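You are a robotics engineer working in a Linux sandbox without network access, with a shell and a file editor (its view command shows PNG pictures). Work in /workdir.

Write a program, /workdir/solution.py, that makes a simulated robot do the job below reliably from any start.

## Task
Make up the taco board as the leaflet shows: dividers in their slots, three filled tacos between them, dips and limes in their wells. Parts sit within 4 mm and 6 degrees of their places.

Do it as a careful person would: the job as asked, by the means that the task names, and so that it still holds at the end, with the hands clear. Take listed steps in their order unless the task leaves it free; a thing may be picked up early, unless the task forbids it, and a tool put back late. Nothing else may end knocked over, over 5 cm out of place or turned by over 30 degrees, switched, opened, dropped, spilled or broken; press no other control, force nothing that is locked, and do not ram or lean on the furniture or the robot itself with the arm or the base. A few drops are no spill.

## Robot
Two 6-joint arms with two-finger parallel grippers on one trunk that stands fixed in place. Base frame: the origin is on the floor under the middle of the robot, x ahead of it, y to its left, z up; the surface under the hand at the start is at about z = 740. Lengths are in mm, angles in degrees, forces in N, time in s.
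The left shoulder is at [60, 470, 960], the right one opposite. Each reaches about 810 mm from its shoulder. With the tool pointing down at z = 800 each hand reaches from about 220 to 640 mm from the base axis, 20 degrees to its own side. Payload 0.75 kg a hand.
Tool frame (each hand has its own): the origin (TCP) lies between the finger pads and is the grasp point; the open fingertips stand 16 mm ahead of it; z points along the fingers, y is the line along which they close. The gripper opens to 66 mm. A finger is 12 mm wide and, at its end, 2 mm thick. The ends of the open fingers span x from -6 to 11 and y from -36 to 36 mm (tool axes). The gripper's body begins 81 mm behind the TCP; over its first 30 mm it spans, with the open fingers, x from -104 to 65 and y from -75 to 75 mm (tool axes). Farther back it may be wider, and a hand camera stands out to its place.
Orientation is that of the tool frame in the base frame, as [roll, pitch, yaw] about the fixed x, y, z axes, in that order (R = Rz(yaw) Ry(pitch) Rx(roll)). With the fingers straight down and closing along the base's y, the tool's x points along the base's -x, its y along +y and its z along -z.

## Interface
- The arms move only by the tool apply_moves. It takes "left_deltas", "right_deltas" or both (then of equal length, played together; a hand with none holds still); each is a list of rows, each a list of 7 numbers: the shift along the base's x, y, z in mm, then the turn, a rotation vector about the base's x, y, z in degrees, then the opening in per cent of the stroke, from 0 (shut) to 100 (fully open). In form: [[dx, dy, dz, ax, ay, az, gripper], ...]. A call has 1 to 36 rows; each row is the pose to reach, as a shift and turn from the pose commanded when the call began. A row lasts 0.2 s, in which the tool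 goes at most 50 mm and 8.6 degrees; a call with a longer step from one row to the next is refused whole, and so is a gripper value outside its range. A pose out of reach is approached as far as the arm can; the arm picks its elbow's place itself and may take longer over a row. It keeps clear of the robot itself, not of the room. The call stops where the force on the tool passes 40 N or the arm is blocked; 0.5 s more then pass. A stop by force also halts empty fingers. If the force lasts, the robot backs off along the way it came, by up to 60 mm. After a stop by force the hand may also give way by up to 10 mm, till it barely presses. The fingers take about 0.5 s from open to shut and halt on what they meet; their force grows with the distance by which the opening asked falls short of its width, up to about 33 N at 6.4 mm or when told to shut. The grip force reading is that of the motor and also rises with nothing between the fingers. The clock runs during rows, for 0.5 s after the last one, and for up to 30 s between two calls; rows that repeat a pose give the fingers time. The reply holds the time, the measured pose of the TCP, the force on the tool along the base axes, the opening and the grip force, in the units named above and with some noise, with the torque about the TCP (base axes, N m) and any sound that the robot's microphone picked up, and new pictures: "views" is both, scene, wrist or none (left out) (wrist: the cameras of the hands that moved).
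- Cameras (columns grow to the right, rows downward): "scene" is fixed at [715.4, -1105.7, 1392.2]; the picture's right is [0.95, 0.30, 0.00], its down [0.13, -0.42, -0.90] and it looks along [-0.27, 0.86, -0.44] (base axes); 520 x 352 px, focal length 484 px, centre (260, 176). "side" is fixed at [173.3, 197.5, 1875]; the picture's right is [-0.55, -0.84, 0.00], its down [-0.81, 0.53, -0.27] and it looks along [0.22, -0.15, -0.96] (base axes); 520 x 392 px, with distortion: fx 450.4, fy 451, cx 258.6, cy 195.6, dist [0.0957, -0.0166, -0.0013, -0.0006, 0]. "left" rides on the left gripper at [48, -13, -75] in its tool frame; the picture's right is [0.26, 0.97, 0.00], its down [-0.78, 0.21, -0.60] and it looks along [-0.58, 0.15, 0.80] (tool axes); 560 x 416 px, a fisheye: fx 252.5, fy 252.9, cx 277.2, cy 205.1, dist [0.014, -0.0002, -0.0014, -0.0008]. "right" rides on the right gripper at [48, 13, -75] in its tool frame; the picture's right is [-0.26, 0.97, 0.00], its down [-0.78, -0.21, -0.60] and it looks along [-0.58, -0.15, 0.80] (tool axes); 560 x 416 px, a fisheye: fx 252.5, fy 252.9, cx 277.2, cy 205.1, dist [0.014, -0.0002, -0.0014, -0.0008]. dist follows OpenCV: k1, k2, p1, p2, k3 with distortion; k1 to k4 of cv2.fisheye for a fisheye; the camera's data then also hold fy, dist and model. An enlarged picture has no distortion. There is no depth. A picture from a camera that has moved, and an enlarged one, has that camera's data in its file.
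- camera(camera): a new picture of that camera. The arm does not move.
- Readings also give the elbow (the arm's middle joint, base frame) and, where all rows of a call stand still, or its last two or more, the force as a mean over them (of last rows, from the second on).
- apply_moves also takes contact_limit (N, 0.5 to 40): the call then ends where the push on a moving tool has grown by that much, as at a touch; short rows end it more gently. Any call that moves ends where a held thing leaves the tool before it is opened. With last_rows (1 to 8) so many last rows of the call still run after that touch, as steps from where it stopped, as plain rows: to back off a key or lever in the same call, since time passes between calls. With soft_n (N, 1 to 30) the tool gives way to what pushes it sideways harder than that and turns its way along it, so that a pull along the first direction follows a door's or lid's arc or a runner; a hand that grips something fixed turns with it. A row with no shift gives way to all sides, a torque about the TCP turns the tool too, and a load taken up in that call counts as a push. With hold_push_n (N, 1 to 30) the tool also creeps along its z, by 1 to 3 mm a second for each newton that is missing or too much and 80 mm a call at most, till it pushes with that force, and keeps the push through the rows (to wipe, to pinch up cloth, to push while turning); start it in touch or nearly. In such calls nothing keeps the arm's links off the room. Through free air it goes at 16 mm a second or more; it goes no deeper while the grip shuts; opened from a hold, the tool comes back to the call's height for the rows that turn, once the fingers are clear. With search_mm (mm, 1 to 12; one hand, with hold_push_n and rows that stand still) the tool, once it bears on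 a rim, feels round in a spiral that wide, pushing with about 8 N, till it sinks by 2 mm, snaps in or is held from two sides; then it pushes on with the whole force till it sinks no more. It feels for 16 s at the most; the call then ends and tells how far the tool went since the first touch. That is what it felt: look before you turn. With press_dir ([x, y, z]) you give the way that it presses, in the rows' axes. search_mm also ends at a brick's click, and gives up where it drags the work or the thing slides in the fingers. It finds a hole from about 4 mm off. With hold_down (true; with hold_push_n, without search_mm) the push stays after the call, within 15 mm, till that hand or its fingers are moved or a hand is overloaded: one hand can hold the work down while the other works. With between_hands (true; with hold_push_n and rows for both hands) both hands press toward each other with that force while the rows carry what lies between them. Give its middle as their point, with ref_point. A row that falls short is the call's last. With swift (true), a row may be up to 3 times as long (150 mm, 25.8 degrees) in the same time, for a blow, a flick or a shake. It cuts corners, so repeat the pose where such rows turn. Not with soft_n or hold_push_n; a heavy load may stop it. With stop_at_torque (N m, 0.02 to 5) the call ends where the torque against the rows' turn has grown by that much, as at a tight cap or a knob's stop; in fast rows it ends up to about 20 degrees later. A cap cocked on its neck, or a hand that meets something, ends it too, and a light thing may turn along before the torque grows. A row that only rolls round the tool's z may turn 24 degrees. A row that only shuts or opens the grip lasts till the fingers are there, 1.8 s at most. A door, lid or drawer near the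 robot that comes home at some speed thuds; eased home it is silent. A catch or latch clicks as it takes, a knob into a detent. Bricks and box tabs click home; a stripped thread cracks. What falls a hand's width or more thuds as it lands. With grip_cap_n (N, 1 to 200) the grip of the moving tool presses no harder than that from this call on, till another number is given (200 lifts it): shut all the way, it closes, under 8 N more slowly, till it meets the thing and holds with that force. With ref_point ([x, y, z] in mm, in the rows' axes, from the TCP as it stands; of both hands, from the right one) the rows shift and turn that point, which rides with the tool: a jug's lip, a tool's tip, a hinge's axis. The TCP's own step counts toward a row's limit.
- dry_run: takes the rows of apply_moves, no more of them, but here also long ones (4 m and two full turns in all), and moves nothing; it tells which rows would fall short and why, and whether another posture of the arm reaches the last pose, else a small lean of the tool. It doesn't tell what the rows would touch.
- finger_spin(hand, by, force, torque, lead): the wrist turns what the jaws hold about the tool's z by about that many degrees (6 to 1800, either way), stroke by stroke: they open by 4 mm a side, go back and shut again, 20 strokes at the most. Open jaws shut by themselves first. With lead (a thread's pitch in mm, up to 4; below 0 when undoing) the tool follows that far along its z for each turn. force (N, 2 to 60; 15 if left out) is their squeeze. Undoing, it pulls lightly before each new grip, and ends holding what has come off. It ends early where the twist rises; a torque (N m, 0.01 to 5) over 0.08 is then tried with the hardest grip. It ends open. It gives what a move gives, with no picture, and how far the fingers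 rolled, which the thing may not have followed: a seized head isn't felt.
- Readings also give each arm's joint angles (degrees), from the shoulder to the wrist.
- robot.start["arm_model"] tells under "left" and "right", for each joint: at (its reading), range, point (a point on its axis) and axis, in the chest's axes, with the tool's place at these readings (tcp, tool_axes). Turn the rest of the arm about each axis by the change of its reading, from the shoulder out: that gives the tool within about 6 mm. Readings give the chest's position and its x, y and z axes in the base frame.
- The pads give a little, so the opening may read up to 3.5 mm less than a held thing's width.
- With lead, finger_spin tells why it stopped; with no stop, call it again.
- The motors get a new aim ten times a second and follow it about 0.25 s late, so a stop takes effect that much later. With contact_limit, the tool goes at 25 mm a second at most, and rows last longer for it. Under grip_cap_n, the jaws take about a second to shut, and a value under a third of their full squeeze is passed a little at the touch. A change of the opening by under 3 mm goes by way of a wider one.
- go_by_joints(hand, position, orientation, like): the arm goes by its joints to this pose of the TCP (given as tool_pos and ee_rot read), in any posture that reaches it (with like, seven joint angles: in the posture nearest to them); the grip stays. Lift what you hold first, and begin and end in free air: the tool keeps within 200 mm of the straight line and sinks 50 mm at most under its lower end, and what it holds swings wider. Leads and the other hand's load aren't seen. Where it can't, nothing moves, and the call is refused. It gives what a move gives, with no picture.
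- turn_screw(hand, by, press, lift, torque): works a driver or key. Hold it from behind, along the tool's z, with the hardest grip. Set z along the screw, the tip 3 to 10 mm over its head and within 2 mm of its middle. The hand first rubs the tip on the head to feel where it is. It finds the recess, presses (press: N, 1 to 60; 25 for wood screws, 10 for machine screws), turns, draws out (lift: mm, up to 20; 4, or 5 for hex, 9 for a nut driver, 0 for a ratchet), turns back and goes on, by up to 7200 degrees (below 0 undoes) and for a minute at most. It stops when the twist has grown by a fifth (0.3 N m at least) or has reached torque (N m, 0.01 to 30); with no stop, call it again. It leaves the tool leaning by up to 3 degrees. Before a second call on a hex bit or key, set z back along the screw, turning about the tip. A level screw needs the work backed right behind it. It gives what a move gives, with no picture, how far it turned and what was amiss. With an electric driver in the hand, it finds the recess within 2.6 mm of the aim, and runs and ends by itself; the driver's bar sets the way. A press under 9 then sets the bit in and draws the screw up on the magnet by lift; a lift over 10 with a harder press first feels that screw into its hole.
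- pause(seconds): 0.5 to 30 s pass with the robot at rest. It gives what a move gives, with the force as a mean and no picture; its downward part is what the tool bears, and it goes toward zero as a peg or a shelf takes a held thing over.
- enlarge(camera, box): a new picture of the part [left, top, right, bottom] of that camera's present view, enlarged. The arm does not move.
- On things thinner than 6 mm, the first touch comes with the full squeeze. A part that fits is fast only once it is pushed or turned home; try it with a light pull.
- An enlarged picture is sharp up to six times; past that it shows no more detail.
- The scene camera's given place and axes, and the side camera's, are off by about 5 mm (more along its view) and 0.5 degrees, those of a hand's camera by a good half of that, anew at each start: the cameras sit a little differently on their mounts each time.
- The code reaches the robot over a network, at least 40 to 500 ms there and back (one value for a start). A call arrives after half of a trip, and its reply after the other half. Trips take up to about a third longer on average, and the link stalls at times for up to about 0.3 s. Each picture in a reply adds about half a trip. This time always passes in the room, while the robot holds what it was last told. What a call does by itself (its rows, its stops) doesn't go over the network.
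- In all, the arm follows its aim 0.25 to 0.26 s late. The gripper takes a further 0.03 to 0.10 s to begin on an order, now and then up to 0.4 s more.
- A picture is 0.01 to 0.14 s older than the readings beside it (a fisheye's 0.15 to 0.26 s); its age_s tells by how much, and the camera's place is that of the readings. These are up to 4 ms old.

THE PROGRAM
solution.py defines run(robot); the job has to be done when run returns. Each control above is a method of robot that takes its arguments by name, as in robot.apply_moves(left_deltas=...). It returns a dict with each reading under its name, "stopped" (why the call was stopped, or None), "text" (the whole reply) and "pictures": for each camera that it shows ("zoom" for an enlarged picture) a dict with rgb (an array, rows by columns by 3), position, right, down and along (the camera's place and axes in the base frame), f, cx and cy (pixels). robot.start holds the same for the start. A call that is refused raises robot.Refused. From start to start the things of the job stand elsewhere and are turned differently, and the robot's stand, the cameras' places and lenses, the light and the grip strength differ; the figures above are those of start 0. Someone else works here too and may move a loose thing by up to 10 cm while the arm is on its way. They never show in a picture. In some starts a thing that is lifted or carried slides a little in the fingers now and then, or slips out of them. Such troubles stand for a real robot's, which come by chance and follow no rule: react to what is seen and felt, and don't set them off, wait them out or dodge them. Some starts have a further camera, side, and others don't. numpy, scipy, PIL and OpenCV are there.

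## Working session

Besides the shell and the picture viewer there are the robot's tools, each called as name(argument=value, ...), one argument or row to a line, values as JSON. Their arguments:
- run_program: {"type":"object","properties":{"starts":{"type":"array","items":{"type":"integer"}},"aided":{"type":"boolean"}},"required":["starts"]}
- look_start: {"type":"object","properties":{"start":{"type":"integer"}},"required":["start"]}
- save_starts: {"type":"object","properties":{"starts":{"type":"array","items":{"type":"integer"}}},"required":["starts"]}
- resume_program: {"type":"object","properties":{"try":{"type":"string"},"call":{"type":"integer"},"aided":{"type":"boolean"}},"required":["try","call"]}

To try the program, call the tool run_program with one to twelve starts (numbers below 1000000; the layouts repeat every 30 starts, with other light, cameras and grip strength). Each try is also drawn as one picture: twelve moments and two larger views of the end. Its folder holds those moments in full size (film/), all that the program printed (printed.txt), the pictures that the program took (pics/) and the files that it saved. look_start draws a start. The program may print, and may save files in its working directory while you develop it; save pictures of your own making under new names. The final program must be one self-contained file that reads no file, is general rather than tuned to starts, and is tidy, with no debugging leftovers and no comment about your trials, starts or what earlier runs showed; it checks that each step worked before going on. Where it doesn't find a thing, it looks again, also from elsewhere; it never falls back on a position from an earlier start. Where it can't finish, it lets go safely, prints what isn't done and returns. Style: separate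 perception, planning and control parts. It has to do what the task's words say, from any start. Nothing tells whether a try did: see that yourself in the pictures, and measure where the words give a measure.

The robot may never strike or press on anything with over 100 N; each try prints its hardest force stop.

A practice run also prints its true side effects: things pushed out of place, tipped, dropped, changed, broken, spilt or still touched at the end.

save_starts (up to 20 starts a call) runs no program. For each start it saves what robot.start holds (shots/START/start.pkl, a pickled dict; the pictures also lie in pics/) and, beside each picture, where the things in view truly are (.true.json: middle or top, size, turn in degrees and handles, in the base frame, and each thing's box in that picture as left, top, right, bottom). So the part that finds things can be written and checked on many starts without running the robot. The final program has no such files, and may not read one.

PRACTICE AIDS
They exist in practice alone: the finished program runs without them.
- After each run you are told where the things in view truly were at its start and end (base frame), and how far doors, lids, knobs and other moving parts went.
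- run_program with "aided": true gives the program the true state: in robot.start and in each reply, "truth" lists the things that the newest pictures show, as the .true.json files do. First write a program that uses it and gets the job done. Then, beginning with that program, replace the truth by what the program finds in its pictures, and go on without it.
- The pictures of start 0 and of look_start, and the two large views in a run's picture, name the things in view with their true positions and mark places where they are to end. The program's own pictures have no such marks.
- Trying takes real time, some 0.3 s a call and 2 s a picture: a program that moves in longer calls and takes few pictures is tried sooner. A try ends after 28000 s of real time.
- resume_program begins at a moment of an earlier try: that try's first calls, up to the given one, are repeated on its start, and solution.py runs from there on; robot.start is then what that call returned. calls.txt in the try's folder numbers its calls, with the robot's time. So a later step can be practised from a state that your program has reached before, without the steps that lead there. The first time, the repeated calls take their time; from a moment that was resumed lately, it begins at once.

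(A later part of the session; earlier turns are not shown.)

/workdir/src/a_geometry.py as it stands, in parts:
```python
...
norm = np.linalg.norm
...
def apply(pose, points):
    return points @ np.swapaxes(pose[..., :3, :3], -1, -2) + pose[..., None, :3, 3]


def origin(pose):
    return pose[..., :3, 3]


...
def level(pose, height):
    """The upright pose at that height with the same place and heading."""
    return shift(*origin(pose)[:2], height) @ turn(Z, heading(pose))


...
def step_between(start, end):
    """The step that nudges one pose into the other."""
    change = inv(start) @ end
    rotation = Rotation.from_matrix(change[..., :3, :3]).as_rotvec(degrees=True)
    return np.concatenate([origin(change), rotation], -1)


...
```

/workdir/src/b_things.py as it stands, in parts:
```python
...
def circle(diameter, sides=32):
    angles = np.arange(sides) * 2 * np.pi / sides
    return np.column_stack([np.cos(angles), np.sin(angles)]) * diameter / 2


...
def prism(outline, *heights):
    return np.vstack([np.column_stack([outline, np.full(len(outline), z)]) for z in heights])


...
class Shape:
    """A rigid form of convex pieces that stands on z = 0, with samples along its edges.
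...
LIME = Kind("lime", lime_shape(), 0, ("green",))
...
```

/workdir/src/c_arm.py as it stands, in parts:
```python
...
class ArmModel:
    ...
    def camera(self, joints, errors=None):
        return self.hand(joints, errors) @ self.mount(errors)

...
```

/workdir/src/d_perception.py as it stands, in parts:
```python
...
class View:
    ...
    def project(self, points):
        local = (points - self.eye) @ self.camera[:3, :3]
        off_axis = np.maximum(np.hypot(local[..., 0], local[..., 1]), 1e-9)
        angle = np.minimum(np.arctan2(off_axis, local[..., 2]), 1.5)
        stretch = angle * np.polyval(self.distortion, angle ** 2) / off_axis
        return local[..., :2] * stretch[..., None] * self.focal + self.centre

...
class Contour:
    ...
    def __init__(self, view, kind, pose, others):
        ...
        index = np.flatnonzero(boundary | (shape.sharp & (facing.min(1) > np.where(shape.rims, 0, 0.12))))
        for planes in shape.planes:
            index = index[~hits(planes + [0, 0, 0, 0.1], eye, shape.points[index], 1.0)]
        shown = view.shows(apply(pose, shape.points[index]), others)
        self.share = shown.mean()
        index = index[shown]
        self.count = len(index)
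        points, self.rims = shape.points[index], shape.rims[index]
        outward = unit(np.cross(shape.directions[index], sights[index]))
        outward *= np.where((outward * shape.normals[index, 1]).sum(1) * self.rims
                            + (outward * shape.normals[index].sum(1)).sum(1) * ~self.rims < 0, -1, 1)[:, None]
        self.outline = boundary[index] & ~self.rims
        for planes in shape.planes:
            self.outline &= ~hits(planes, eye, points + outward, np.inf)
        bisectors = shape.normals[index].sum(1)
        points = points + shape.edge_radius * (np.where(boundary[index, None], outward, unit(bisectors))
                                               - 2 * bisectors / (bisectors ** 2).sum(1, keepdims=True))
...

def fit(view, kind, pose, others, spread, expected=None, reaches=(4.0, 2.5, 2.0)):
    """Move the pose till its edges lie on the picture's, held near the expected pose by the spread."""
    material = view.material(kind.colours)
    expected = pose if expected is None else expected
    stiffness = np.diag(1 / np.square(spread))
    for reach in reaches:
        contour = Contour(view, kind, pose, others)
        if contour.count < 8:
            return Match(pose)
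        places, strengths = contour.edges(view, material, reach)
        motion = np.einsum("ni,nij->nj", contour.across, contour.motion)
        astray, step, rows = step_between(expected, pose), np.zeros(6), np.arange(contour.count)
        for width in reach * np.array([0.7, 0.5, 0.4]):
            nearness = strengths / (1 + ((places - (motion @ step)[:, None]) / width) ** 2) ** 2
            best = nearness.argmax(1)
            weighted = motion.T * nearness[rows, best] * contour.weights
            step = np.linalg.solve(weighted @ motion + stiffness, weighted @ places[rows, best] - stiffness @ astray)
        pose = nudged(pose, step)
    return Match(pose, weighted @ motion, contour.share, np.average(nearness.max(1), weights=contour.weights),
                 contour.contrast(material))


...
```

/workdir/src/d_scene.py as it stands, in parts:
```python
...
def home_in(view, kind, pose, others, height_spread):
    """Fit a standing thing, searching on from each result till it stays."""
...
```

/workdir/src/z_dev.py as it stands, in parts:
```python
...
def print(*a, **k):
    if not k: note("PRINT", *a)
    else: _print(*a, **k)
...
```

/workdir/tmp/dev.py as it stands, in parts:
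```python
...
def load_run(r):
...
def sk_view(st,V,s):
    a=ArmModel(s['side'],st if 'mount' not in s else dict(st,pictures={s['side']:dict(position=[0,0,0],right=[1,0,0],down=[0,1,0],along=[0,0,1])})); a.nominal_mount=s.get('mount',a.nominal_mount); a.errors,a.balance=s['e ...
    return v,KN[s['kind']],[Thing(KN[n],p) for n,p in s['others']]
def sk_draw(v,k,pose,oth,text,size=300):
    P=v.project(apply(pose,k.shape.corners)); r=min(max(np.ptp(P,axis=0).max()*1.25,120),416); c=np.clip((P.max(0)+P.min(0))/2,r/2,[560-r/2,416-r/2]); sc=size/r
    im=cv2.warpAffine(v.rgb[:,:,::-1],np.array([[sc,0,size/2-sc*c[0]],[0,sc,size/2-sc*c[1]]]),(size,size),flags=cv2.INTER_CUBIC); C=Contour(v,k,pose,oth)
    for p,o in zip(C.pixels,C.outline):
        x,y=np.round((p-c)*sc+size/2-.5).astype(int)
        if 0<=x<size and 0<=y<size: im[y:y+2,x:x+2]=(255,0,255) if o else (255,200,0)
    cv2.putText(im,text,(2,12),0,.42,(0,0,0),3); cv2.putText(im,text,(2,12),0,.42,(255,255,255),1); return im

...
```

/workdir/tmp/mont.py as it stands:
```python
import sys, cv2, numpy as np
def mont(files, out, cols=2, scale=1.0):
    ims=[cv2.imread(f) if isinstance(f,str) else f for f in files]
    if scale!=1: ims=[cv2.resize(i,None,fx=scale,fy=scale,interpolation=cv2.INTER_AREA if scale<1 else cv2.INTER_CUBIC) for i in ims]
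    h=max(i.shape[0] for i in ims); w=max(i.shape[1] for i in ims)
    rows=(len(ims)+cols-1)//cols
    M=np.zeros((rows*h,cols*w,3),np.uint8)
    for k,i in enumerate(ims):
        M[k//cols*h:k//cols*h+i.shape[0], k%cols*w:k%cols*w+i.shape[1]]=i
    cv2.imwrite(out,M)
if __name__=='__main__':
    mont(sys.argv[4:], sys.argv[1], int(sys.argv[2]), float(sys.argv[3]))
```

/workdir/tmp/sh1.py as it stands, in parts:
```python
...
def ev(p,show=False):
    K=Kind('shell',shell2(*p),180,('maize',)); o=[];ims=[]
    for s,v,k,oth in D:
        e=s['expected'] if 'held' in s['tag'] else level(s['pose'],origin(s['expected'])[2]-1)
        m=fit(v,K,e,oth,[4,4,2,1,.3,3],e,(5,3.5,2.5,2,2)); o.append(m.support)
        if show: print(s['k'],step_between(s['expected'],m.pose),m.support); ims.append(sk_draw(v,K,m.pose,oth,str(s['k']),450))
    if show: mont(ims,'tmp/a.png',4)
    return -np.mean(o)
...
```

```bash
cd /workdir && export OMP_NUM_THREADS=1 && ls runs | tail -30 | tr '\n' ' ' && cat > tmp/lime1.py <<'E'
exec(open('/workdir/tmp/dev.py').read())
C=[]
for r in sorted(glob.glob('runs/01[3-6]_*')):
    try: st,V,S=load_run(r[5:])
    except Exception as e: continue
    for k,s in S.items():
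        if s['kind']=='lime' and s['tag']=='locate':
            v,kind,oth=sk_view(st,V,s); C.append((r[5:],k,v,s['expected'],s['pose'],oth))
print(len(C),Counter(c[0] for c in C))
pickle.dump([(c[0],c[1]) for c in C],open('tmp/limes.pkl','wb'))
def lime_shape(diameter,height,foot,n=6):
    angles = np.linspace(0, np.arccos(foot / diameter), n)
    return Shape(np.vstack([prism(circle(diameter * np.cos(a), 24), height * (1 - np.sin(a) / np.sin(angles[-1]))) for a in angles]))
def score(p):
    K=replace(LIME,shape=lime_shape(*p)); out=[]
    for r,k,v,e,pose,oth in C:
        pose=level(pose,origin(e)[Z]); out.append(fit(v,K,pose,oth,[8,8,0.5,.1,.1,1e-3],pose,(8,5,3.5,2.5,2)).support)
    return np.array(out)
for d in (46,47,48,49,50):
    print(d,[round(score((d,h,29)).mean(),3) for h in (24,26,28,30,32)])
E
python3 tmp/lime1.py
```

```text
009_start69 009_start72 009_start74 009_start75 009_start79 009_start82 009_start86 009_start87 009_start89 010_start61 011_start3 012_start3 013_start33 013_start34 013_start49 013_start57 013_start90 013_start91 014_start91 015_start91 016_start32 016_start33 016_start34 016_start37 016_start39 016_start42 016_start49 016_start57 016_start90 016_start91 104 Counter({'016_start32': 29, '016_start49': 26, '016_start42': 18, '016_start90': 18, '016_start33': 13})
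46 [np.float64(0.432), np.float64(0.442), np.float64(0.424), np.float64(0.42), np.float64(0.378)]
47 [np.float64(0.438), np.float64(0.43), np.float64(0.438), np.float64(0.398), np.float64(0.32)]
48 [np.float64(0.425), np.float64(0.448), np.float64(0.428), np.float64(0.334), np.float64(0.263)]
49 [np.float64(0.403), np.float64(0.412), np.float64(0.355), np.float64(0.268), np.float64(0.249)]
50 [np.float64(0.364), np.float64(0.35), np.float64(0.298), np.float64(0.242), np.float64(0.236)]
```

```bash
cd /workdir && export OMP_NUM_THREADS=1 && cat > tmp/lime2.py <<'E'
src=open('/workdir/tmp/lime1.py').read(); exec(src[:src.index('for d in (46')])
ALL=C
G={}
for c in ALL: G.setdefault((c[0],tuple((origin(c[3])[:2]/40).round())),[]).append(c)
for g,cs in G.items():
    C=cs[:8]; R={}
    for d in (44,45,46,47,48,49,50,52):
        for h in (22,24,26,28,30):
            R[d,h]=score((d,h,d*.63)).mean()
    b=sorted(R,key=R.get)[::-1][:4]
    print(g[0],origin(cs[0][3]),len(cs),[c[1] for c in cs[:8]],[(x,round(R[x],2).item()) for x in b])
E
python3 tmp/lime2.py; grep -h -A6 'move lime' runs/016_start{32,49,90}/log.txt | grep -E 'move|gripped' | cut -c1-170
```

```text
104 Counter({'016_start32': 29, '016_start49': 26, '016_start42': 18, '016_start90': 18, '016_start33': 13})
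016_start32 [ 450.8  -308.12  744.  ] 4 [206, 207, 244, 245] [((49, 26), 0.55), ((49, 28), 0.51), ((50, 26), 0.49), ((48, 26), 0.49)]
016_start32 [ 385.08 -337.6   744.  ] 2 [208, 209] [((48, 28), 0.72), ((49, 26), 0.72), ((50, 24), 0.71), ((48, 26), 0.67)]
016_start32 [351.6  -22.27 740.  ] 3 [211, 212, 213] [((49, 22), 0.65), ((48, 24), 0.63), ((48, 26), 0.61), ((47, 26), 0.56)]
016_start32 [462.22 213.95 758.49] 6 [219, 220, 221, 227, 228, 229] [((48, 22), 0.67), ((47, 24), 0.56), ((47, 22), 0.51), ((49, 22), 0.45)]
016_start32 [459.69 208.53 758.99] 6 [235, 236, 237, 243, 333, 335] [((47, 22), 0.64), ((48, 22), 0.62), ((46, 24), 0.58), ((47, 24), 0.58)]
016_start32 [460.66  75.38 760.16] 3 [251, 252, 253] [((46, 24), 0.55), ((44, 26), 0.43), ((45, 26), 0.42), ((45, 24), 0.41)]
016_start32 [456.93  79.23 760.16] 5 [254, 255, 261, 337, 339] [((45, 26), 0.68), ((45, 28), 0.67), ((46, 26), 0.65), ((46, 24), 0.64)]
016_start33 [ 270.8  -320.54  744.  ] 2 [204, 205] [((49, 26), 0.5), ((48, 26), 0.48), ((47, 22), 0.46), ((49, 28), 0.45)]
016_start33 [333.33 190.25 755.08] 3 [211, 335, 337] [((45, 30), 0.7), ((46, 24), 0.68), ((46, 26), 0.67), ((45, 28), 0.67)]
016_start33 [ 245.19 -435.67  740.  ] 2 [212, 213] [((47, 28), 0.67), ((48, 26), 0.63), ((46, 30), 0.63), ((49, 24), 0.59)]
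016_start33 [344.29  53.1  762.98] 6 [221, 222, 223, 229, 339, 341] [((45, 26), 0.63), ((44, 28), 0.63), ((46, 24), 0.6), ((45, 28), 0.59)]
016_start42 [ 580.56 -342.67  744.  ] 2 [210, 211] [((47, 26), 0.46), ((48, 28), 0.44), ((48, 26), 0.44), ((46, 26), 0.42)]
016_start42 [350.34 198.3  753.8 ] 6 [217, 218, 219, 225, 349, 351] [((47, 28), 0.68), ((46, 30), 0.67), ((48, 26), 0.63), ((48, 24), 0.62)]
016_start42 [ 412.97 -322.67  744.  ] 4 [226, 227, 233, 234] [((48, 28), 0.63), ((49, 26), 0.6), ((47, 30), 0.59), ((47, 28), 0.54)]
016_start42 [352.91  64.94 759.24] 6 [240, 241, 242, 256, 353, 355] [((46, 22), 0.52), ((45, 26), 0.52), ((45, 24), 0.49), ((48, 24), 0.49)]
016_start49 [ 334.87 -219.25  744.  ] 13 [182, 184, 186, 187, 188, 190, 191, 195] [((49, 26), 0.39), ((50, 26), 0.39), ((50, 28), 0.38), ((48, 26), 0.37)]
016_start49 [ 344.64 -231.42  744.  ] 2 [183, 185] [((49, 26), 0.36), ((50, 26), 0.36), ((48, 26), 0.33), ((52, 26), 0.29)]
016_start49 [ 339.66 -226.72  744.  ] 2 [189, 197] [((50, 26), 0.54), ((48, 28), 0.48), ((50, 24), 0.45), ((47, 30), 0.45)]
016_start49 [360.91  71.95 762.95] 9 [207, 208, 209, 215, 216, 217, 227, 301] [((46, 24), 0.52), ((46, 22), 0.51), ((45, 26), 0.5), ((46, 26), 0.5)]
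016_start90 [ 354.43 -420.52  740.  ] 4 [231, 232, 236, 239] [((50, 26), 0.5), ((49, 26), 0.5), ((48, 26), 0.47), ((48, 28), 0.45)]
016_start90 [ 307.01 -313.64  744.  ] 10 [233, 234, 235, 238, 240, 241, 242, 243] [((50, 26), 0.43), ((49, 26), 0.43), ((49, 28), 0.41), ((48, 28), 0.4)]
016_start90 [ 350.77 -414.1   740.  ] 1 [237] [((48, 28), 0.51), ((44, 30), 0.5), ((45, 28), 0.48), ((45, 30), 0.47)]
016_start90 [382.67  62.59 754.88] 1 [251] [((47, 28), 0.77), ((48, 26), 0.74), ((48, 28), 0.74), ((50, 22), 0.72)]
016_start90 [373.05  99.44 754.72] 2 [344, 346] [((47, 22), 0.9), ((46, 26), 0.88), ((46, 28), 0.86), ((47, 24), 0.82)]
[321 1134s] move lime right relay 0.72 60.0 [ 450.8 -308.1  744. ] [350.   0. 740.] [15.  0. -8.] [ 1.1  0.3 15.4]
[323 1141s] move lime right relay 0.75 60.0 [ 385.1 -337.6  744. ] [350. -24. 740.] [15.  0.  0.] [ 0.  0. 15.]
[328 1158s]   gripped 43.0 [-0.   0.1 -1.1]
[333 1179s] move lime left final 0.27 60.0 [350.9 -23.1 740. ] [458.2 213.2 753.5] [-105.    0.   -8.] [-0.3 -1.1 15.4]
[337 1193s]   gripped 44.0 [-0.4 -0.6  0.4]
[344 1212s] move lime left final 0.25 60.0 [462.2 214.  758.5] [459.6 212.5 753.7] [-105.    0.    0.] [ 0.  0. 15.]
[348 1224s]   gripped 44.3 [-1.5 -0.7 -1.1]
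[354 1241s] move lime left final 0.25 60.0 [461.4 213.2 758.7] [459.4 212.1 753.8] [-105.    0.    0.] [ 0.  0. 15.]
[358 1252s]   gripped 43.5 [-1.6  0.6 -1.3]
[363 1267s] move lime left final 0.25 60.0 [459.7 208.5 759. ] [459.1 212.  753.8] [-105.    0.    0.] [ 0.  0. 15.]
[367 1280s]   gripped 43.5 [-0.1  1.7 -0.6]
[376 1305s] move lime right final 1.29 60.0 [ 458.7 -311.5  744. ] [458.7  76.2 754.2] [-30.   0. -24.] [ 2.8 -1.6 16.7]
[382 1320s]   gripped 43.4 [-2.1 -0.7 -0.6]
[390 1349s] move lime left final 0.26 60.0 [460.7  75.4 760.2] [458.2  77.7 754.5] [-135.   -0.   -8.] [-0.8 -0.8 15.4]
[392 1357s] move lime left final 0.33 60.0 [456.9  79.2 760.2] [458.2  77.7 754.5] [-90.   0.  -8.] [-0.  -1.1 15.4]
[396 1368s]   gripped 44.0 [ 0.3  0.7 -1.7]
[249 1020s] move lime left final 3.99 60.0 [ 334.9 -219.3  744. ] [369.  209.5 754.3] [-75.   0. -54.] [ 1.7 -6.3 20.3]
[251 1037s] move lime right final 4.03 60.0 [ 344.6 -231.4  744. ] [369.  209.5 754.3] [135.   0. -54.] [-4.6  4.6 20.3]
[255 1059s] move lime left final 3.72 60.0 [ 332.6 -218.8  744. ] [369.  209.5 754.3] [-75.   0. -50.] [ 1.6 -5.9 19.8]
[257 1077s] move lime right final 4.03 60.0 [ 341.  -226.4  744. ] [369.  209.5 754.3] [135.   0. -54.] [-4.6  4.6 20.3]
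[259 1086s] move lime right final 4.24 60.0 [ 326.1 -214.2  744. ] [369.  209.5 754.3] [165.   0. -54.] [-6.3  1.7 20.3]
[265 1118s] move lime left final 3.7 60.0 [ 333.8 -217.8  744. ] [369.  209.5 754.3] [-75.   0. -50.] [ 1.6 -5.9 19.8]
[267 1135s] move lime right final 4.03 60.0 [ 339.7 -226.7  744. ] [369.  209.5 754.3] [135.   0. -54.] [-4.6  4.6 20.3]
[269 1146s] move lime right final 4.23 60.0 [ 324.6 -213.2  744. ] [369.  209.5 754.3] [165.   0. -54.] [-6.3  1.7 20.3]
[274 1162s]   gripped 40.7 [-0.6 -1.  -0.3]
[286 1227s] move lime right final 4.19 60.0 [ 318.7 -217.4  744. ] [368.9 209.2 754. ] [165.   0. -54.] [-6.3  1.7 20.3]
[290 1251s] move lime left final 3.54 60.0 [ 310.9 -216.4  744. ] [368.9 209.2 754. ] [-60.   0. -46.] [ 2.9 -5.  19.2]
[293 1271s] move lime right final 0.63 60.0 [ 325.8 -221.5  744. ] [361.9  73.4 754. ] [ 90.   0. -16.] [ 0.   2.2 16. ]
[294 1277s] move lime right final 0.63 60.0 [ 317.4 -214.9  744. ] [361.9  73.4 754. ] [ -0.   0. -16.] [ 2.2  0.  16. ]
[296 1289s] move lime right final 0.63 60.0 [ 318.7 -217.5  744. ] [361.9  73.4 754. ] [ 90.   0. -16.] [ 0.   2.2 16. ]
[300 1306s]   gripped 43.5 [ 0.1 -0.7 -0.7]
[306 1332s] move lime left final 0.24 60.0 [361.2  72.2 762.9] [362.3  74.  754.6] [-15.   0.  -8.] [ 1.1 -0.3 15.4]
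[310 1346s]   gripped 43.7 [-0.2  0.3 -0.9]
[315 1363s] move lime left final 0.26 60.0 [366.4  74.7 759.7] [363.   72.6 754. ] [-45.   0.  -8.] [ 0.8 -0.8 15.4]
[319 1376s]   gripped 44.0 [-0.5  0.1 -0.6]
[307 1054s] move lime right final 3.47 60.0 [ 354.4 -420.5  740. ] [378.4 199.  754.6] [-90.   0. -46.] [-0.  -5.8 19.2]
[309 1064s] move lime right final 3.47 60.0 [ 307.  -313.6  744. ] [378.4 199.  754.6] [-60.   0. -46.] [ 2.9 -5.  19.2]
[311 1072s] move lime right final 3.66 60.0 [ 317.  -320.7  744. ] [378.4 199.  754.6] [-90.   0. -46.] [-0.  -5.8 19.2]
[312 1076s] move lime right final 3.69 60.0 [ 355.3 -430.4  740. ] [378.4 199.  754.6] [105.   0. -46.] [-1.5  5.6 19.2]
[314 1093s] move lime right final 3.7 60.0 [ 350.8 -414.1  740. ] [378.4 199.  754.6] [-60.   0. -46.] [ 2.9 -5.  19.2]
[316 1109s] move lime right final 3.71 60.0 [ 310.1 -318.1  744. ] [378.4 199.  754.6] [120.   0. -46.] [-2.9  5.  19.2]
[318 1125s] move lime right final 3.76 60.0 [ 355.6 -425.1  740. ] [378.4 199.  754.6] [-120.    0.  -46.] [-2.9 -5.  19.2]
[321 1143s] move lime right final 3.99 60.0 [ 308.1 -308.4  744. ] [378.4 199.  754.6] [150.   0. -46.] [-5.   2.9 19.2]
[324 1163s] move lime right final 3.46 60.0 [ 309.8 -311.2  744. ] [378.4 199.  754.6] [-60.   0. -46.] [ 2.9 -5.  19.2]
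[326 1180s] move lime right final 3.68 60.0 [ 312.8 -317.4  744. ] [378.4 199.  754.6] [-105.    0.  -46.] [-1.5 -5.6 19.2]
[330 1200s] move lime right final 0.74 60.0 [ 310.1 -312.2  744. ] [382.5  63.  754.6] [-30.   0. -16.] [ 1.9 -1.1 16. ]
[334 1213s]   gripped 43.4 [-0.5 -0.2 -0.8]
```

```bash
cd /workdir && export OMP_NUM_THREADS=1 && cat tmp/mont.py && cat > tmp/lime3.py <<'E'
src=open('/workdir/tmp/lime1.py').read(); exec(src[:src.index('for d in (46')])
want=[('32',206),('32',208),('32',211),('32',219),('32',227),('32',243),('32',251),('32',254),('49',182),('49',183),('49',189),('49',207),('49',215),('33',221),('42',240),('42',217),('90',233),('90',251)]
K=replace(LIME,shape=lime_shape(49,26,31)); ims=[]
for r,k in want:
    c=[c for c in C if c[0].endswith(r) and c[1]==k][0]; _,_,v,e,pose,oth=c
    z=origin(e)[Z]; z=754 if z>750 else z
    pose=level(pose,z); m=fit(v,K,pose,oth,[8,8,3,5,5,1e-3],pose,(10,8,5,3.5,2.5,2))
    ims.append(sk_draw(v,K,m.pose,oth,f'{r} {k} {m.support:.2f} {step_between(pose,m.pose)[2:5].round(1)}',300))
cv2.imwrite('tmp/a.png',np.vstack([np.hstack(ims[i:i+6]) for i in (0,6,12)]))
E
python3 tmp/lime3.py
```

```text
import sys, cv2, numpy as np
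def mont(files, out, cols=2, scale=1.0):
    ims=[cv2.imread(f) if isinstance(f,str) else f for f in files]
    if scale!=1: ims=[cv2.resize(i,None,fx=scale,fy=scale,interpolation=cv2.INTER_AREA if scale<1 else cv2.INTER_CUBIC) for i in ims]
    h=max(i.shape[0] for i in ims); w=max(i.shape[1] for i in ims)
    rows=(len(ims)+cols-1)//cols
    M=np.zeros((rows*h,cols*w,3),np.uint8)
    for k,i in enumerate(ims):
        M[k//cols*h:k//cols*h+i.shape[0], k%cols*w:k%cols*w+i.shape[1]]=i
    cv2.imwrite(out,M)
if __name__=='__main__':
    mont(sys.argv[4:], sys.argv[1], int(sys.argv[2]), float(sys.argv[3]))
104 Counter({'016_start32': 29, '016_start49': 26, '016_start42': 18, '016_start90': 18, '016_start33': 13})
```

View /workdir/tmp/a.png

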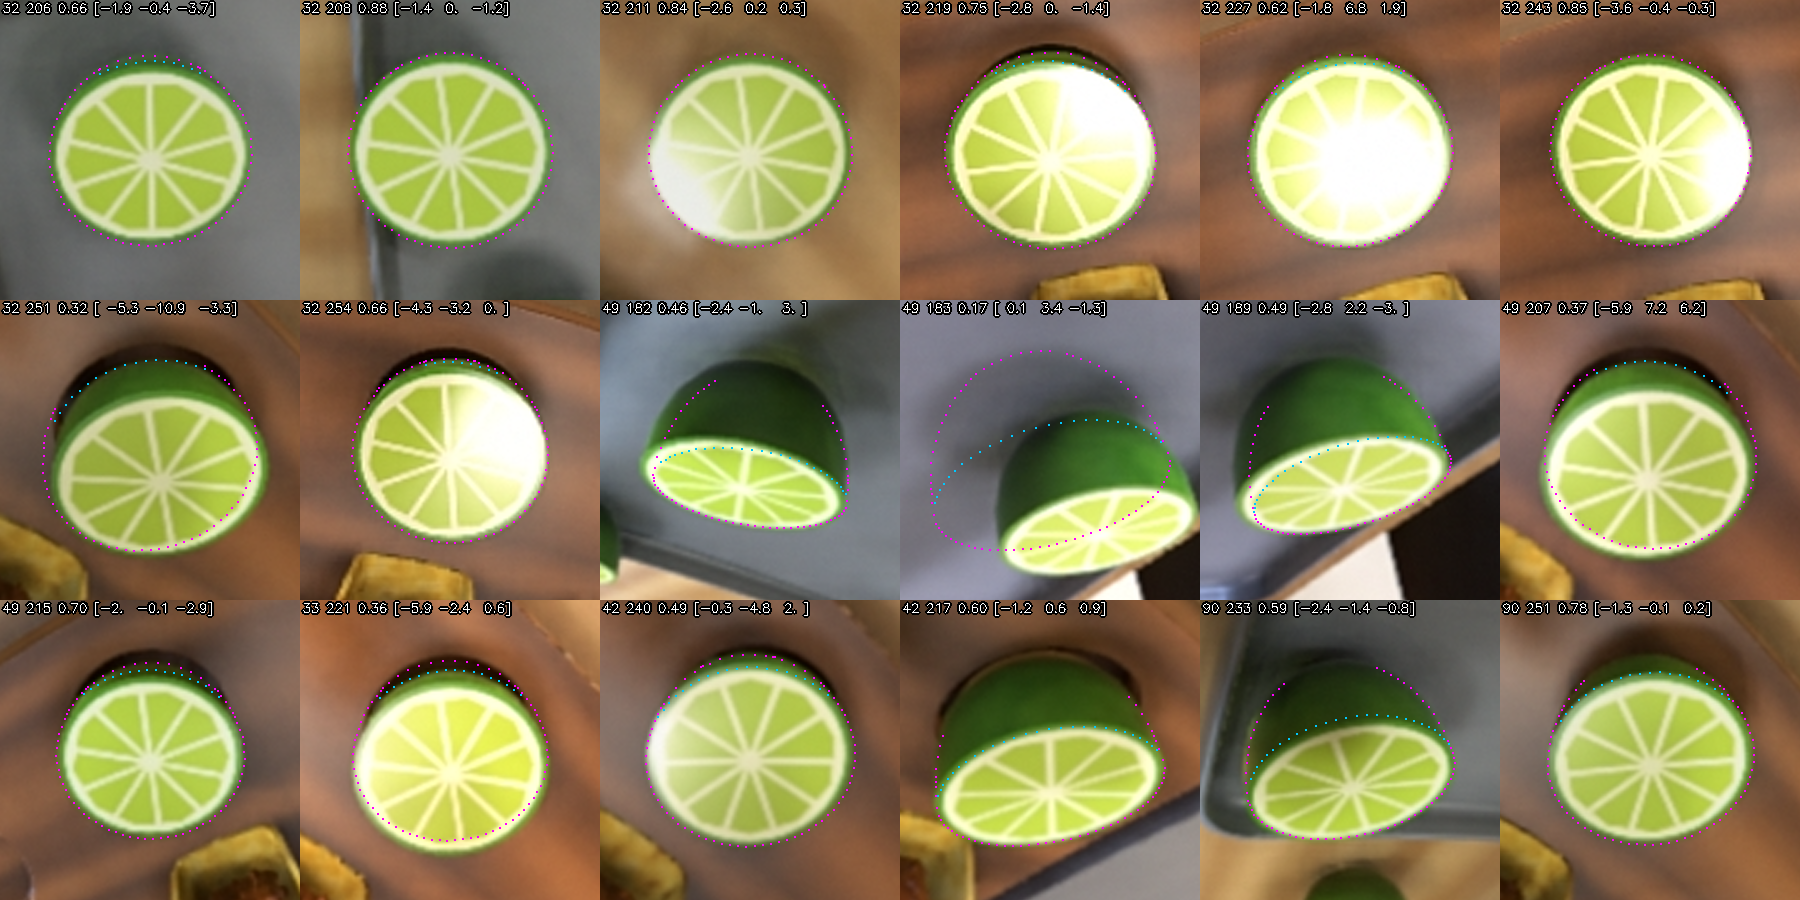

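```bash
cd /workdir && export OMP_NUM_THREADS=1 && cat > tmp/lime4.py <<'E'
src=open('/workdir/tmp/lime1.py').read(); exec(src[:src.index('for d in (46')])
def rays(v,px):
    m=(px-v.centre)/v.focal; r=norm(m,axis=1); a=r.copy()
    for _ in range(8): a=r/np.polyval(v.distortion,a**2)
    d=np.column_stack([m/r[:,None]*np.sin(a)[:,None],np.cos(a)]); return d@v.camera[:3,:3].T
def ring(v,pose):
    c=v.project(apply(pose,np.array([[0,0,26.]])))[0]
    R=cv2.GaussianBlur(v.rgb.astype(np.float32),(0,0),.5)[:,:,0]
    lv=np.median(R[int(c[1])-8:int(c[1])+8,int(c[0])-8:int(c[0])+8])
    big=cv2.resize(R,None,fx=4,fy=4,interpolation=cv2.INTER_CUBIC)
    n,L=cv2.connectedComponents((big>min(lv*.85,175)).astype(np.uint8)); l=L[int(c[1]*4),int(c[0]*4)]
    if l==0: return None
    cs,_=cv2.findContours((L==l).astype(np.uint8),cv2.RETR_EXTERNAL,cv2.CHAIN_APPROX_NONE); return (cs[0][:,0]+.5)/4-.5
for r,k,v,e,pose,oth in C:
    px=ring(v,pose)
    if px is None: continue
    d=rays(v,px); z=origin(e)[Z]; z=754 if z>750 else z; out=[]
    for h in (24,26,28):
        P=v.eye+d*((z+h-v.eye[Z])/d[:,Z])[:,None]; (x,y),(a,b),t=cv2.fitEllipse(P[:,:2].astype(np.float32)); res=np.std(norm(P[:,:2]-[x,y],axis=1))
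        out.append(f'{x:6.1f} {y:6.1f} {(a+b)/2:.1f}'); 
        if h==26: el=f'{b-a:.1f}@{t:.0f} {res:.2f}'
    if res<1.2: print(r[-2:],k,v.arm.side[0],round(z),' | '.join(out),el,f'elev {np.degrees(np.arcsin(-d.mean(0)[Z]/norm(d.mean(0)))):.0f}')
E
python3 tmp/lime4.py | awk 'NR%1==0' | head -75
```

```text
104 Counter({'016_start32': 29, '016_start49': 26, '016_start42': 18, '016_start90': 18, '016_start33': 13})
32 206 r 744  457.0 -309.3 44.7 |  456.0 -309.3 44.0 |  455.0 -309.3 43.4 0.4@21 0.10 elev 63
32 207 r 744  457.9 -309.1 45.9 |  456.5 -309.2 44.9 |  455.2 -309.2 43.9 0.3@72 0.10 elev 57
32 208 r 744  386.9 -339.0 44.6 |  386.2 -338.9 44.0 |  385.5 -338.9 43.4 0.2@10 0.08 elev 72
32 209 r 744  388.3 -338.7 45.8 |  387.3 -338.7 44.8 |  386.3 -338.7 43.9 0.1@8 0.10 elev 63
32 212 l 740  351.7  -27.9 43.7 |  351.2  -27.2 43.0 |  350.6  -26.4 42.4 0.3@141 0.09 elev 65
32 213 l 740  352.1  -27.9 44.3 |  351.2  -27.0 43.3 |  350.4  -26.0 42.3 0.4@30 0.10 elev 58
32 219 l 754  460.9  212.4 45.6 |  459.9  212.7 44.9 |  459.0  213.1 44.2 1.4@22 0.28 elev 64
32 220 l 754  460.6  212.0 46.2 |  459.6  212.1 45.5 |  458.6  212.2 44.8 0.7@70 0.19 elev 64
32 221 l 754  461.3  211.9 45.8 |  459.9  212.1 44.8 |  458.5  212.3 43.8 2.1@80 0.47 elev 56
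32 227 l 754  459.4  212.0 45.7 |  458.8  212.1 45.1 |  458.1  212.2 44.4 1.1@121 0.24 elev 71
32 228 l 754  458.7  212.1 46.1 |  457.7  212.2 45.4 |  456.7  212.3 44.7 0.8@70 0.20 elev 64
32 229 l 754  459.4  212.0 45.6 |  458.0  212.2 44.6 |  456.6  212.4 43.6 2.1@78 0.46 elev 56
32 235 l 754  459.3  212.0 46.3 |  458.6  212.1 45.6 |  457.9  212.2 45.0 0.9@131 0.23 elev 71
32 236 l 754  459.4  211.6 45.3 |  458.5  212.1 44.6 |  457.5  212.6 44.0 1.8@11 0.35 elev 63
32 237 l 754  459.5  211.9 45.2 |  458.2  212.5 44.2 |  456.9  213.0 43.2 0.8@50 0.32 elev 55
32 243 l 754  459.0  212.6 45.3 |  458.4  213.0 44.7 |  457.8  213.3 44.0 2.0@157 0.40 elev 71
32 244 r 744  458.0 -313.7 45.2 |  456.9 -312.7 44.4 |  455.8 -311.7 43.6 0.4@178 0.10 elev 54
32 245 r 744  459.8 -314.9 47.4 |  458.2 -313.5 46.1 |  456.5 -312.1 44.8 0.6@40 0.14 elev 44
32 251 r 754  461.6   83.0 44.9 |  460.5   81.7 44.1 |  459.5   80.4 43.2 0.2@59 0.09 elev 51
32 252 l 754  461.4   76.7 44.3 |  460.2   77.4 43.6 |  459.1   78.2 42.9 0.1@170 0.08 elev 56
32 253 l 754  462.1   76.1 45.0 |  460.5   77.1 43.9 |  458.9   78.2 42.8 0.4@76 0.10 elev 48
32 254 l 754  460.1   78.6 45.1 |  459.2   78.5 44.5 |  458.3   78.4 43.9 1.4@33 0.29 elev 66
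32 255 l 754  460.6   78.5 45.3 |  459.4   78.3 44.3 |  458.1   78.1 43.4 1.6@75 0.40 elev 59
32 261 l 754  459.5   75.8 44.4 |  458.7   76.4 43.7 |  457.9   77.0 43.0 0.4@146 0.11 elev 64
32 333 l 754  455.9  214.4 44.9 |  456.1  214.0 44.6 |  456.4  213.6 44.3 0.2@36 0.16 elev 76
32 335 l 754  456.7  214.5 44.6 |  456.7  213.9 44.3 |  456.8  213.3 44.0 0.2@34 0.11 elev 73
32 337 l 754  456.8   76.1 44.9 |  457.0   76.5 44.6 |  457.3   77.0 44.3 0.3@80 0.14 elev 75
32 339 l 754  458.2   76.0 43.8 |  458.2   76.4 43.5 |  458.2   76.9 43.2 1.4@1 0.46 elev 78
33 211 r 754  335.7  194.6 46.2 |  334.4  192.6 45.3 |  333.2  190.6 44.3 0.5@47 0.15 elev 41
33 221 r 754  347.8   57.3 46.0 |  347.2   56.5 45.3 |  346.7   55.7 44.7 1.3@31 0.27 elev 64
33 222 l 754  347.5   52.8 44.1 |  346.8   53.4 43.5 |  346.1   54.1 42.9 0.4@110 0.11 elev 66
33 223 l 754  348.4   52.1 44.7 |  347.5   53.0 43.9 |  346.6   53.9 43.0 0.4@92 0.10 elev 58
33 229 l 754  346.1   51.6 44.2 |  345.4   52.3 43.6 |  344.7   53.0 43.0 0.1@149 0.10 elev 64
33 335 l 754  330.1  187.7 44.3 |  330.4  187.3 44.0 |  330.7  186.9 43.7 0.2@136 0.15 elev 76
33 339 l 754  344.6   51.8 44.2 |  344.8   52.3 43.9 |  345.0   52.8 43.6 0.3@69 0.14 elev 75
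33 341 l 754  345.0   52.0 43.7 |  345.0   52.5 43.3 |  345.1   52.9 43.0 0.1@170 0.10 elev 78
42 217 r 754  356.2  204.5 46.1 |  354.0  201.8 44.8 |  351.9  199.1 43.5 0.3@113 0.14 elev 31
42 218 l 754  353.0  198.3 45.2 |  352.4  198.7 44.6 |  351.8  199.1 44.0 1.9@137 0.40 elev 71
42 219 l 754  353.7  197.7 44.7 |  352.8  198.3 43.8 |  351.8  198.8 42.9 0.2@82 0.10 elev 63
42 225 l 754  352.8  198.0 45.4 |  352.1  198.4 44.7 |  351.5  198.8 44.1 2.1@139 0.42 elev 70
42 226 r 744  416.4 -320.3 45.2 |  415.4 -320.4 44.5 |  414.4 -320.5 43.9 0.3@28 0.10 elev 64
42 227 r 744  417.2 -320.4 46.0 |  415.9 -320.4 45.0 |  414.6 -320.4 44.0 0.4@95 0.13 elev 57
42 233 r 744  417.8 -315.8 46.0 |  417.1 -316.5 45.3 |  416.4 -317.2 44.7 1.3@160 0.27 elev 64
42 234 r 744  418.6 -316.1 45.7 |  417.7 -317.0 44.7 |  416.7 -317.9 43.7 0.4@139 0.11 elev 58
42 240 r 754  353.7   63.2 45.2 |  353.1   62.5 44.5 |  352.4   61.9 43.8 1.9@45 0.40 elev 65
42 241 l 754  353.2   60.6 44.6 |  352.6   61.1 44.0 |  352.1   61.6 43.4 0.3@146 0.12 elev 70
42 242 l 754  353.9   59.8 44.8 |  353.2   60.6 44.0 |  352.4   61.4 43.1 0.5@39 0.11 elev 62
42 256 l 754  350.7   60.7 44.3 |  350.1   61.4 43.7 |  349.5   62.1 43.0 0.2@136 0.09 elev 65
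42 349 l 754  349.9  199.5 44.3 |  350.2  199.1 44.0 |  350.4  198.6 43.7 0.1@138 0.14 elev 76
42 351 l 754  350.3  200.4 44.6 |  350.4  199.8 44.2 |  350.5  199.1 43.9 0.3@25 0.12 elev 72
42 353 l 754  348.5   61.4 43.8 |  348.7   61.9 43.5 |  349.0   62.4 43.3 0.0@74 0.11 elev 75
42 355 l 754  348.9   61.9 43.8 |  349.0   62.3 43.5 |  349.1   62.6 43.1 0.2@178 0.10 elev 79
49 182 l 744  343.6 -235.4 48.3 |  341.8 -231.1 46.8 |  340.0 -226.8 45.3 0.1@179 0.17 elev 24
49 184 l 744  342.9 -233.0 46.8 |  341.3 -229.4 45.5 |  339.7 -225.7 44.2 0.3@106 0.16 elev 27
49 185 r 744  324.1 -209.0 48.4 |  327.1 -212.6 46.8 |  330.0 -216.1 45.2 0.7@51 0.35 elev 24
49 186 r 744  322.6 -214.4 48.1 |  326.3 -215.8 46.5 |  330.0 -217.2 45.0 1.5@43 0.31 elev 28
49 187 r 744  308.8 -207.8 57.4 |  317.1 -211.6 52.7 |  325.4 -215.4 48.0 3.8@57 0.71 elev 13
49 188 l 744  342.6 -232.9 46.7 |  341.0 -229.3 45.4 |  339.4 -225.6 44.1 0.4@112 0.16 elev 27
49 189 r 744  324.9 -209.4 48.4 |  327.8 -212.9 46.9 |  330.6 -216.4 45.3 0.5@49 0.31 elev 25
49 190 r 744  322.4 -214.6 48.2 |  326.1 -215.9 46.6 |  329.7 -217.3 45.0 1.6@45 0.33 elev 28
49 191 r 744  308.4 -207.8 57.7 |  317.1 -211.8 52.6 |  325.9 -215.7 47.6 3.7@56 0.70 elev 13
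49 195 r 744  308.5 -212.6 48.0 |  312.4 -214.2 46.4 |  316.3 -215.8 44.9 1.1@38 0.25 elev 26
49 196 l 744  331.9 -228.4 47.3 |  329.5 -225.7 46.1 |  327.1 -223.0 45.0 0.5@26 0.16 elev 30
49 197 r 744  319.2 -212.8 45.6 |  319.1 -214.2 44.9 |  319.0 -215.5 44.2 0.2@82 0.08 elev 57
49 198 r 744  322.1 -217.5 45.2 |  320.8 -217.3 44.5 |  319.5 -217.0 43.8 0.4@12 0.10 elev 57
49 200 r 744  319.6 -213.1 45.1 |  319.4 -214.3 44.4 |  319.1 -215.6 43.7 0.2@86 0.10 elev 58
49 201 r 744  319.8 -211.2 46.9 |  319.4 -213.0 45.7 |  319.0 -214.8 44.5 0.1@151 0.09 elev 49
49 207 r 754  366.3   77.5 45.1 |  365.3   76.5 44.4 |  364.4   75.5 43.6 0.5@15 0.12 elev 57
49 208 l 754  366.0   72.5 44.0 |  365.2   73.0 43.4 |  364.4   73.6 42.9 0.4@161 0.11 elev 65
49 209 l 754  366.8   72.0 44.6 |  365.7   72.8 43.8 |  364.6   73.5 43.0 0.2@174 0.07 elev 57
49 215 l 754  366.5   71.0 44.1 |  365.6   71.6 43.5 |  364.7   72.2 42.9 0.3@156 0.11 elev 62
49 216 l 754  366.5   70.1 44.4 |  365.7   70.8 43.8 |  365.0   71.5 43.2 0.3@170 0.09 elev 62
49 217 l 754  367.0   69.2 44.8 |  366.1   70.3 43.9 |  365.1   71.4 43.0 0.3@2 0.09 elev 55
49 227 l 754  363.9   70.1 44.3 |  363.1   70.7 43.7 |  362.2   71.3 43.0 0.1@168 0.09 elev 63
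```

```bash
cd /workdir && export OMP_NUM_THREADS=1 && cat > tmp/lime5.py <<'E'
src=open('/workdir/tmp/lime1.py').read(); exec(src[:src.index('for d in (46')])
def lime_shape(diameter,height,foot,pith):
    angles = np.linspace(0, np.arccos(foot / diameter), 5); ch=(diameter-pith)/2
    rings=[prism(circle(diameter * np.cos(a), 24), (height-ch) * (1 - np.sin(a) / np.sin(angles[-1]))) for a in angles]
    return Shape(np.vstack(rings+[prism(circle(pith,24),height)]),holes=[circle(pith)[::-1]])
C=C[::2]
K0=replace(LIME,shape=lime_shape(46,30,30,42.4)); P=[]
for r,k,v,e,pose,oth in C:
    z=origin(e)[Z]; z=754 if z>750 else z
    P.append(level(home_in(v,K0,level(e,z),oth,0.8).pose,z))
def score(p):
    K=replace(LIME,shape=lime_shape(*p))
    return np.mean([fit(v,K,pose,oth,[8,8,0.7,.1,.1,1e-3],pose,(7,4,2.5,2)).support for (r,k,v,e,_,oth),pose in zip(C,P)])
p=np.array([46,30,30,42.4]); b=score(p); print(b)
for st in ([1,1,4,.8],[.5,.5,2,.4]):
  for _ in range(2):
    for i in range(4):
        for s in (1,-1):
            while True:
                q=p.copy(); q[i]+=s*st[i]; c=score(q)
                if c>b: p,b=q,c
                else: break
    print(p,b,flush=True)
K=replace(LIME,shape=lime_shape(*p)); ims=[]
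R=[(home_in(c[2],K,pose,c[5],.8),c) for c,pose in zip(C,P)]
print(np.sort([m.support for m,c in R]))
for m,c in sorted(R,key=lambda x:x[0].support)[:12]: ims.append(sk_draw(c[2],K,m.pose,c[5],f'{c[0][-2:]} {c[1]} {m.support:.2f} {m.colour:.2f}',260))
cv2.imwrite('tmp/a.png',np.vstack([np.hstack(ims[i:i+6]) for i in (0,6)]))
E
python3 tmp/lime5.py
```

```text
104 Counter({'016_start32': 29, '016_start49': 26, '016_start42': 18, '016_start90': 18, '016_start33': 13})
0.40770291636202427
[45.  32.  10.  42.4] 0.49676587912347325
[45.  32.  10.  42.4] 0.49676587912347325
[45.5 32.  12.  42.4] 0.5077385235181097
[45.5 32.  12.  42.4] 0.5077385235181097
[0.25 0.39 0.42 0.42 0.43 0.43 0.44 0.45 0.45 0.45 0.46 0.46 0.46 0.46 0.47 0.47 0.47 0.47 0.49 0.49 0.5  0.5  0.51 0.51 0.51 0.52 0.52 0.52 0.53 0.53 0.53 0.54 0.54 0.54 0.55 0.55 0.55 0.56 0.56 0.56 0.57 0.58 0.59
 0.59 0.59 0.59 0.59 0.61 0.61 0.62 0.65 0.66]
```

View /workdir/tmp/a.png

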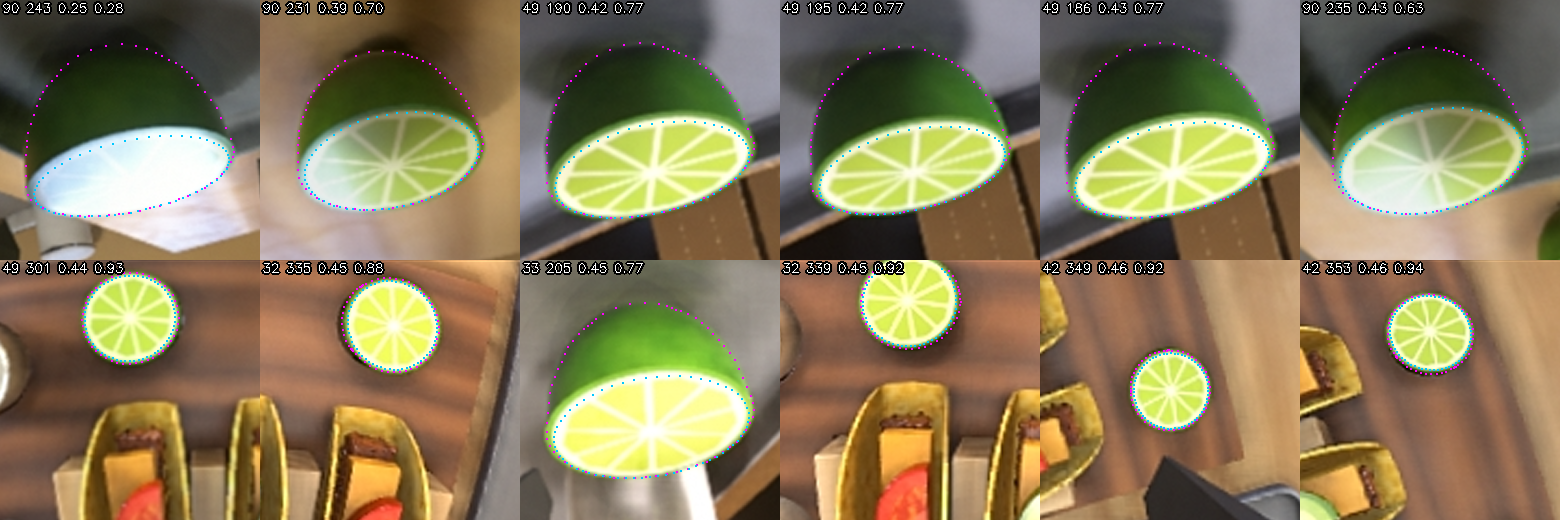

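```bash
cd /workdir && export OMP_NUM_THREADS=1 && cat > tmp/lime6.py <<'E'
src=open('/workdir/tmp/lime5.py').read(); exec(src[:src.index('def score')])
def only(shape,keep):
    for a in ('points','directions','normals','sharp','rims'): setattr(shape,a,getattr(shape,a)[keep])
    return shape
def ringK(d,h):
    s=lime_shape(d+2,h,28,d); return replace(LIME,shape=only(s,s.rims.copy()))
def fits(K,P,sp,re=(9,6,4,2.5,2)): return [fit(v,K,pose,oth,sp,pose,re) for (r,k,v,e,_,oth),pose in zip(C,P)]
for d in (42,43,43.5,44,45): print(d,[np.mean([m.support for m in fits(ringK(d,h),P,[8,8,.05,.05,.05,1e-3])]).round(2).item() for h in (27,28,29,30,31,32)])
for d in (42.5,43,43.5,44):
    M=fits(ringK(d,30),P,[8,8,3,.05,.05,1e-3]); dz=np.array([origin(m.pose)[Z]-origin(p)[Z] for m,p in zip(M,P)]); dist=np.array([c[2].eye[Z]-origin(p)[Z]-30 for c,p in zip(C,P)]); z=np.array([origin(p)[Z] for p in P])
    print(d,np.mean([m.support for m in M]),np.polyfit(dist,dz,1),[ (zz,np.median(dz[z==zz]).round(1),dz[z==zz].std().round(1)) for zz in np.unique(z)])
E
python3 tmp/lime6.py
```

```text
104 Counter({'016_start32': 29, '016_start49': 26, '016_start42': 18, '016_start90': 18, '016_start33': 13})
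42 [0.22, 0.23, 0.26, 0.29, 0.34, 0.4]
43 [0.26, 0.3, 0.36, 0.42, 0.46, 0.47]
43.5 [0.31, 0.38, 0.44, 0.48, 0.49, 0.46]
44 [0.4, 0.45, 0.49, 0.52, 0.47, 0.42]
45 [0.5, 0.53, 0.49, 0.43, 0.39, 0.35]
42.5 0.6044869319261958 [0.03 0.11] [(np.float64(740.0), np.float64(2.4), np.float64(1.6)), (np.float64(744.0), np.float64(2.7), np.float64(0.9)), (np.float64(754.0), np.float64(5.2), np.float64(3.0))]
43 0.616710061262671 [ 0.02 -0.59] [(np.float64(740.0), np.float64(1.3), np.float64(1.7)), (np.float64(744.0), np.float64(1.9), np.float64(0.6)), (np.float64(754.0), np.float64(4.0), np.float64(3.0))]
43.5 0.621180682382163 [ 0.02 -1.1 ] [(np.float64(740.0), np.float64(0.1), np.float64(1.7)), (np.float64(744.0), np.float64(1.2), np.float64(0.5)), (np.float64(754.0), np.float64(2.4), np.float64(2.7))]
44 0.6129278921746003 [ 0.01 -1.32] [(np.float64(740.0), np.float64(-0.7), np.float64(1.8)), (np.float64(744.0), np.float64(-0.1), np.float64(0.6)), (np.float64(754.0), np.float64(1.3), np.float64(2.0))]
```

```bash
cd /workdir && export OMP_NUM_THREADS=1 && cat > tmp/lime7.py <<'E'
src=open('/workdir/tmp/lime6.py').read(); exec(src[:src.index('for d in (42,43')])
P=[m.pose for m in fits(ringK(44.2,30),P,[8,8,2,.5,.5,1e-3])]
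def shp(d,foot,ch,h=30):
    angles = np.linspace(0, np.arccos(foot / d), 5)
    rings=[prism(circle(d * np.cos(a), 24), (h-ch) * (1 - np.sin(a) / np.sin(angles[-1]))) for a in angles]
    return Shape(np.vstack(rings+[prism(circle(44.2,24),h)]),holes=[circle(44.2)[::-1]])
def oK(*p):
    s=shp(*p); return replace(LIME,shape=only(s,~s.rims))
for ch in (0.5,1.5):
  for d in (45,46,46.5,47,48): print(ch,d,[np.mean([m.support for m in fits(oK(d,f,ch),P,[.01,.01,.01,.01,.01,1e-3],(2.5,))]).round(2).item() for f in (12,18,24,28,32)])
E
python3 tmp/lime7.py
```

```text
104 Counter({'016_start32': 29, '016_start49': 26, '016_start42': 18, '016_start90': 18, '016_start33': 13})
0.5 45 [0.44, 0.47, 0.48, 0.49, 0.47]
0.5 46 [0.38, 0.4, 0.4, 0.4, 0.37]
0.5 46.5 [0.4, 0.42, 0.4, 0.39, 0.37]
0.5 47 [0.45, 0.46, 0.43, 0.42, 0.39]
0.5 48 [0.46, 0.44, 0.41, 0.4, 0.38]
1.5 45 [0.49, 0.51, 0.52, 0.52, 0.5]
1.5 46 [0.52, 0.54, 0.52, 0.51, 0.49]
1.5 46.5 [0.48, 0.5, 0.46, 0.45, 0.42]
1.5 47 [0.48, 0.48, 0.44, 0.43, 0.4]
1.5 48 [0.4, 0.38, 0.36, 0.34, 0.33]
```

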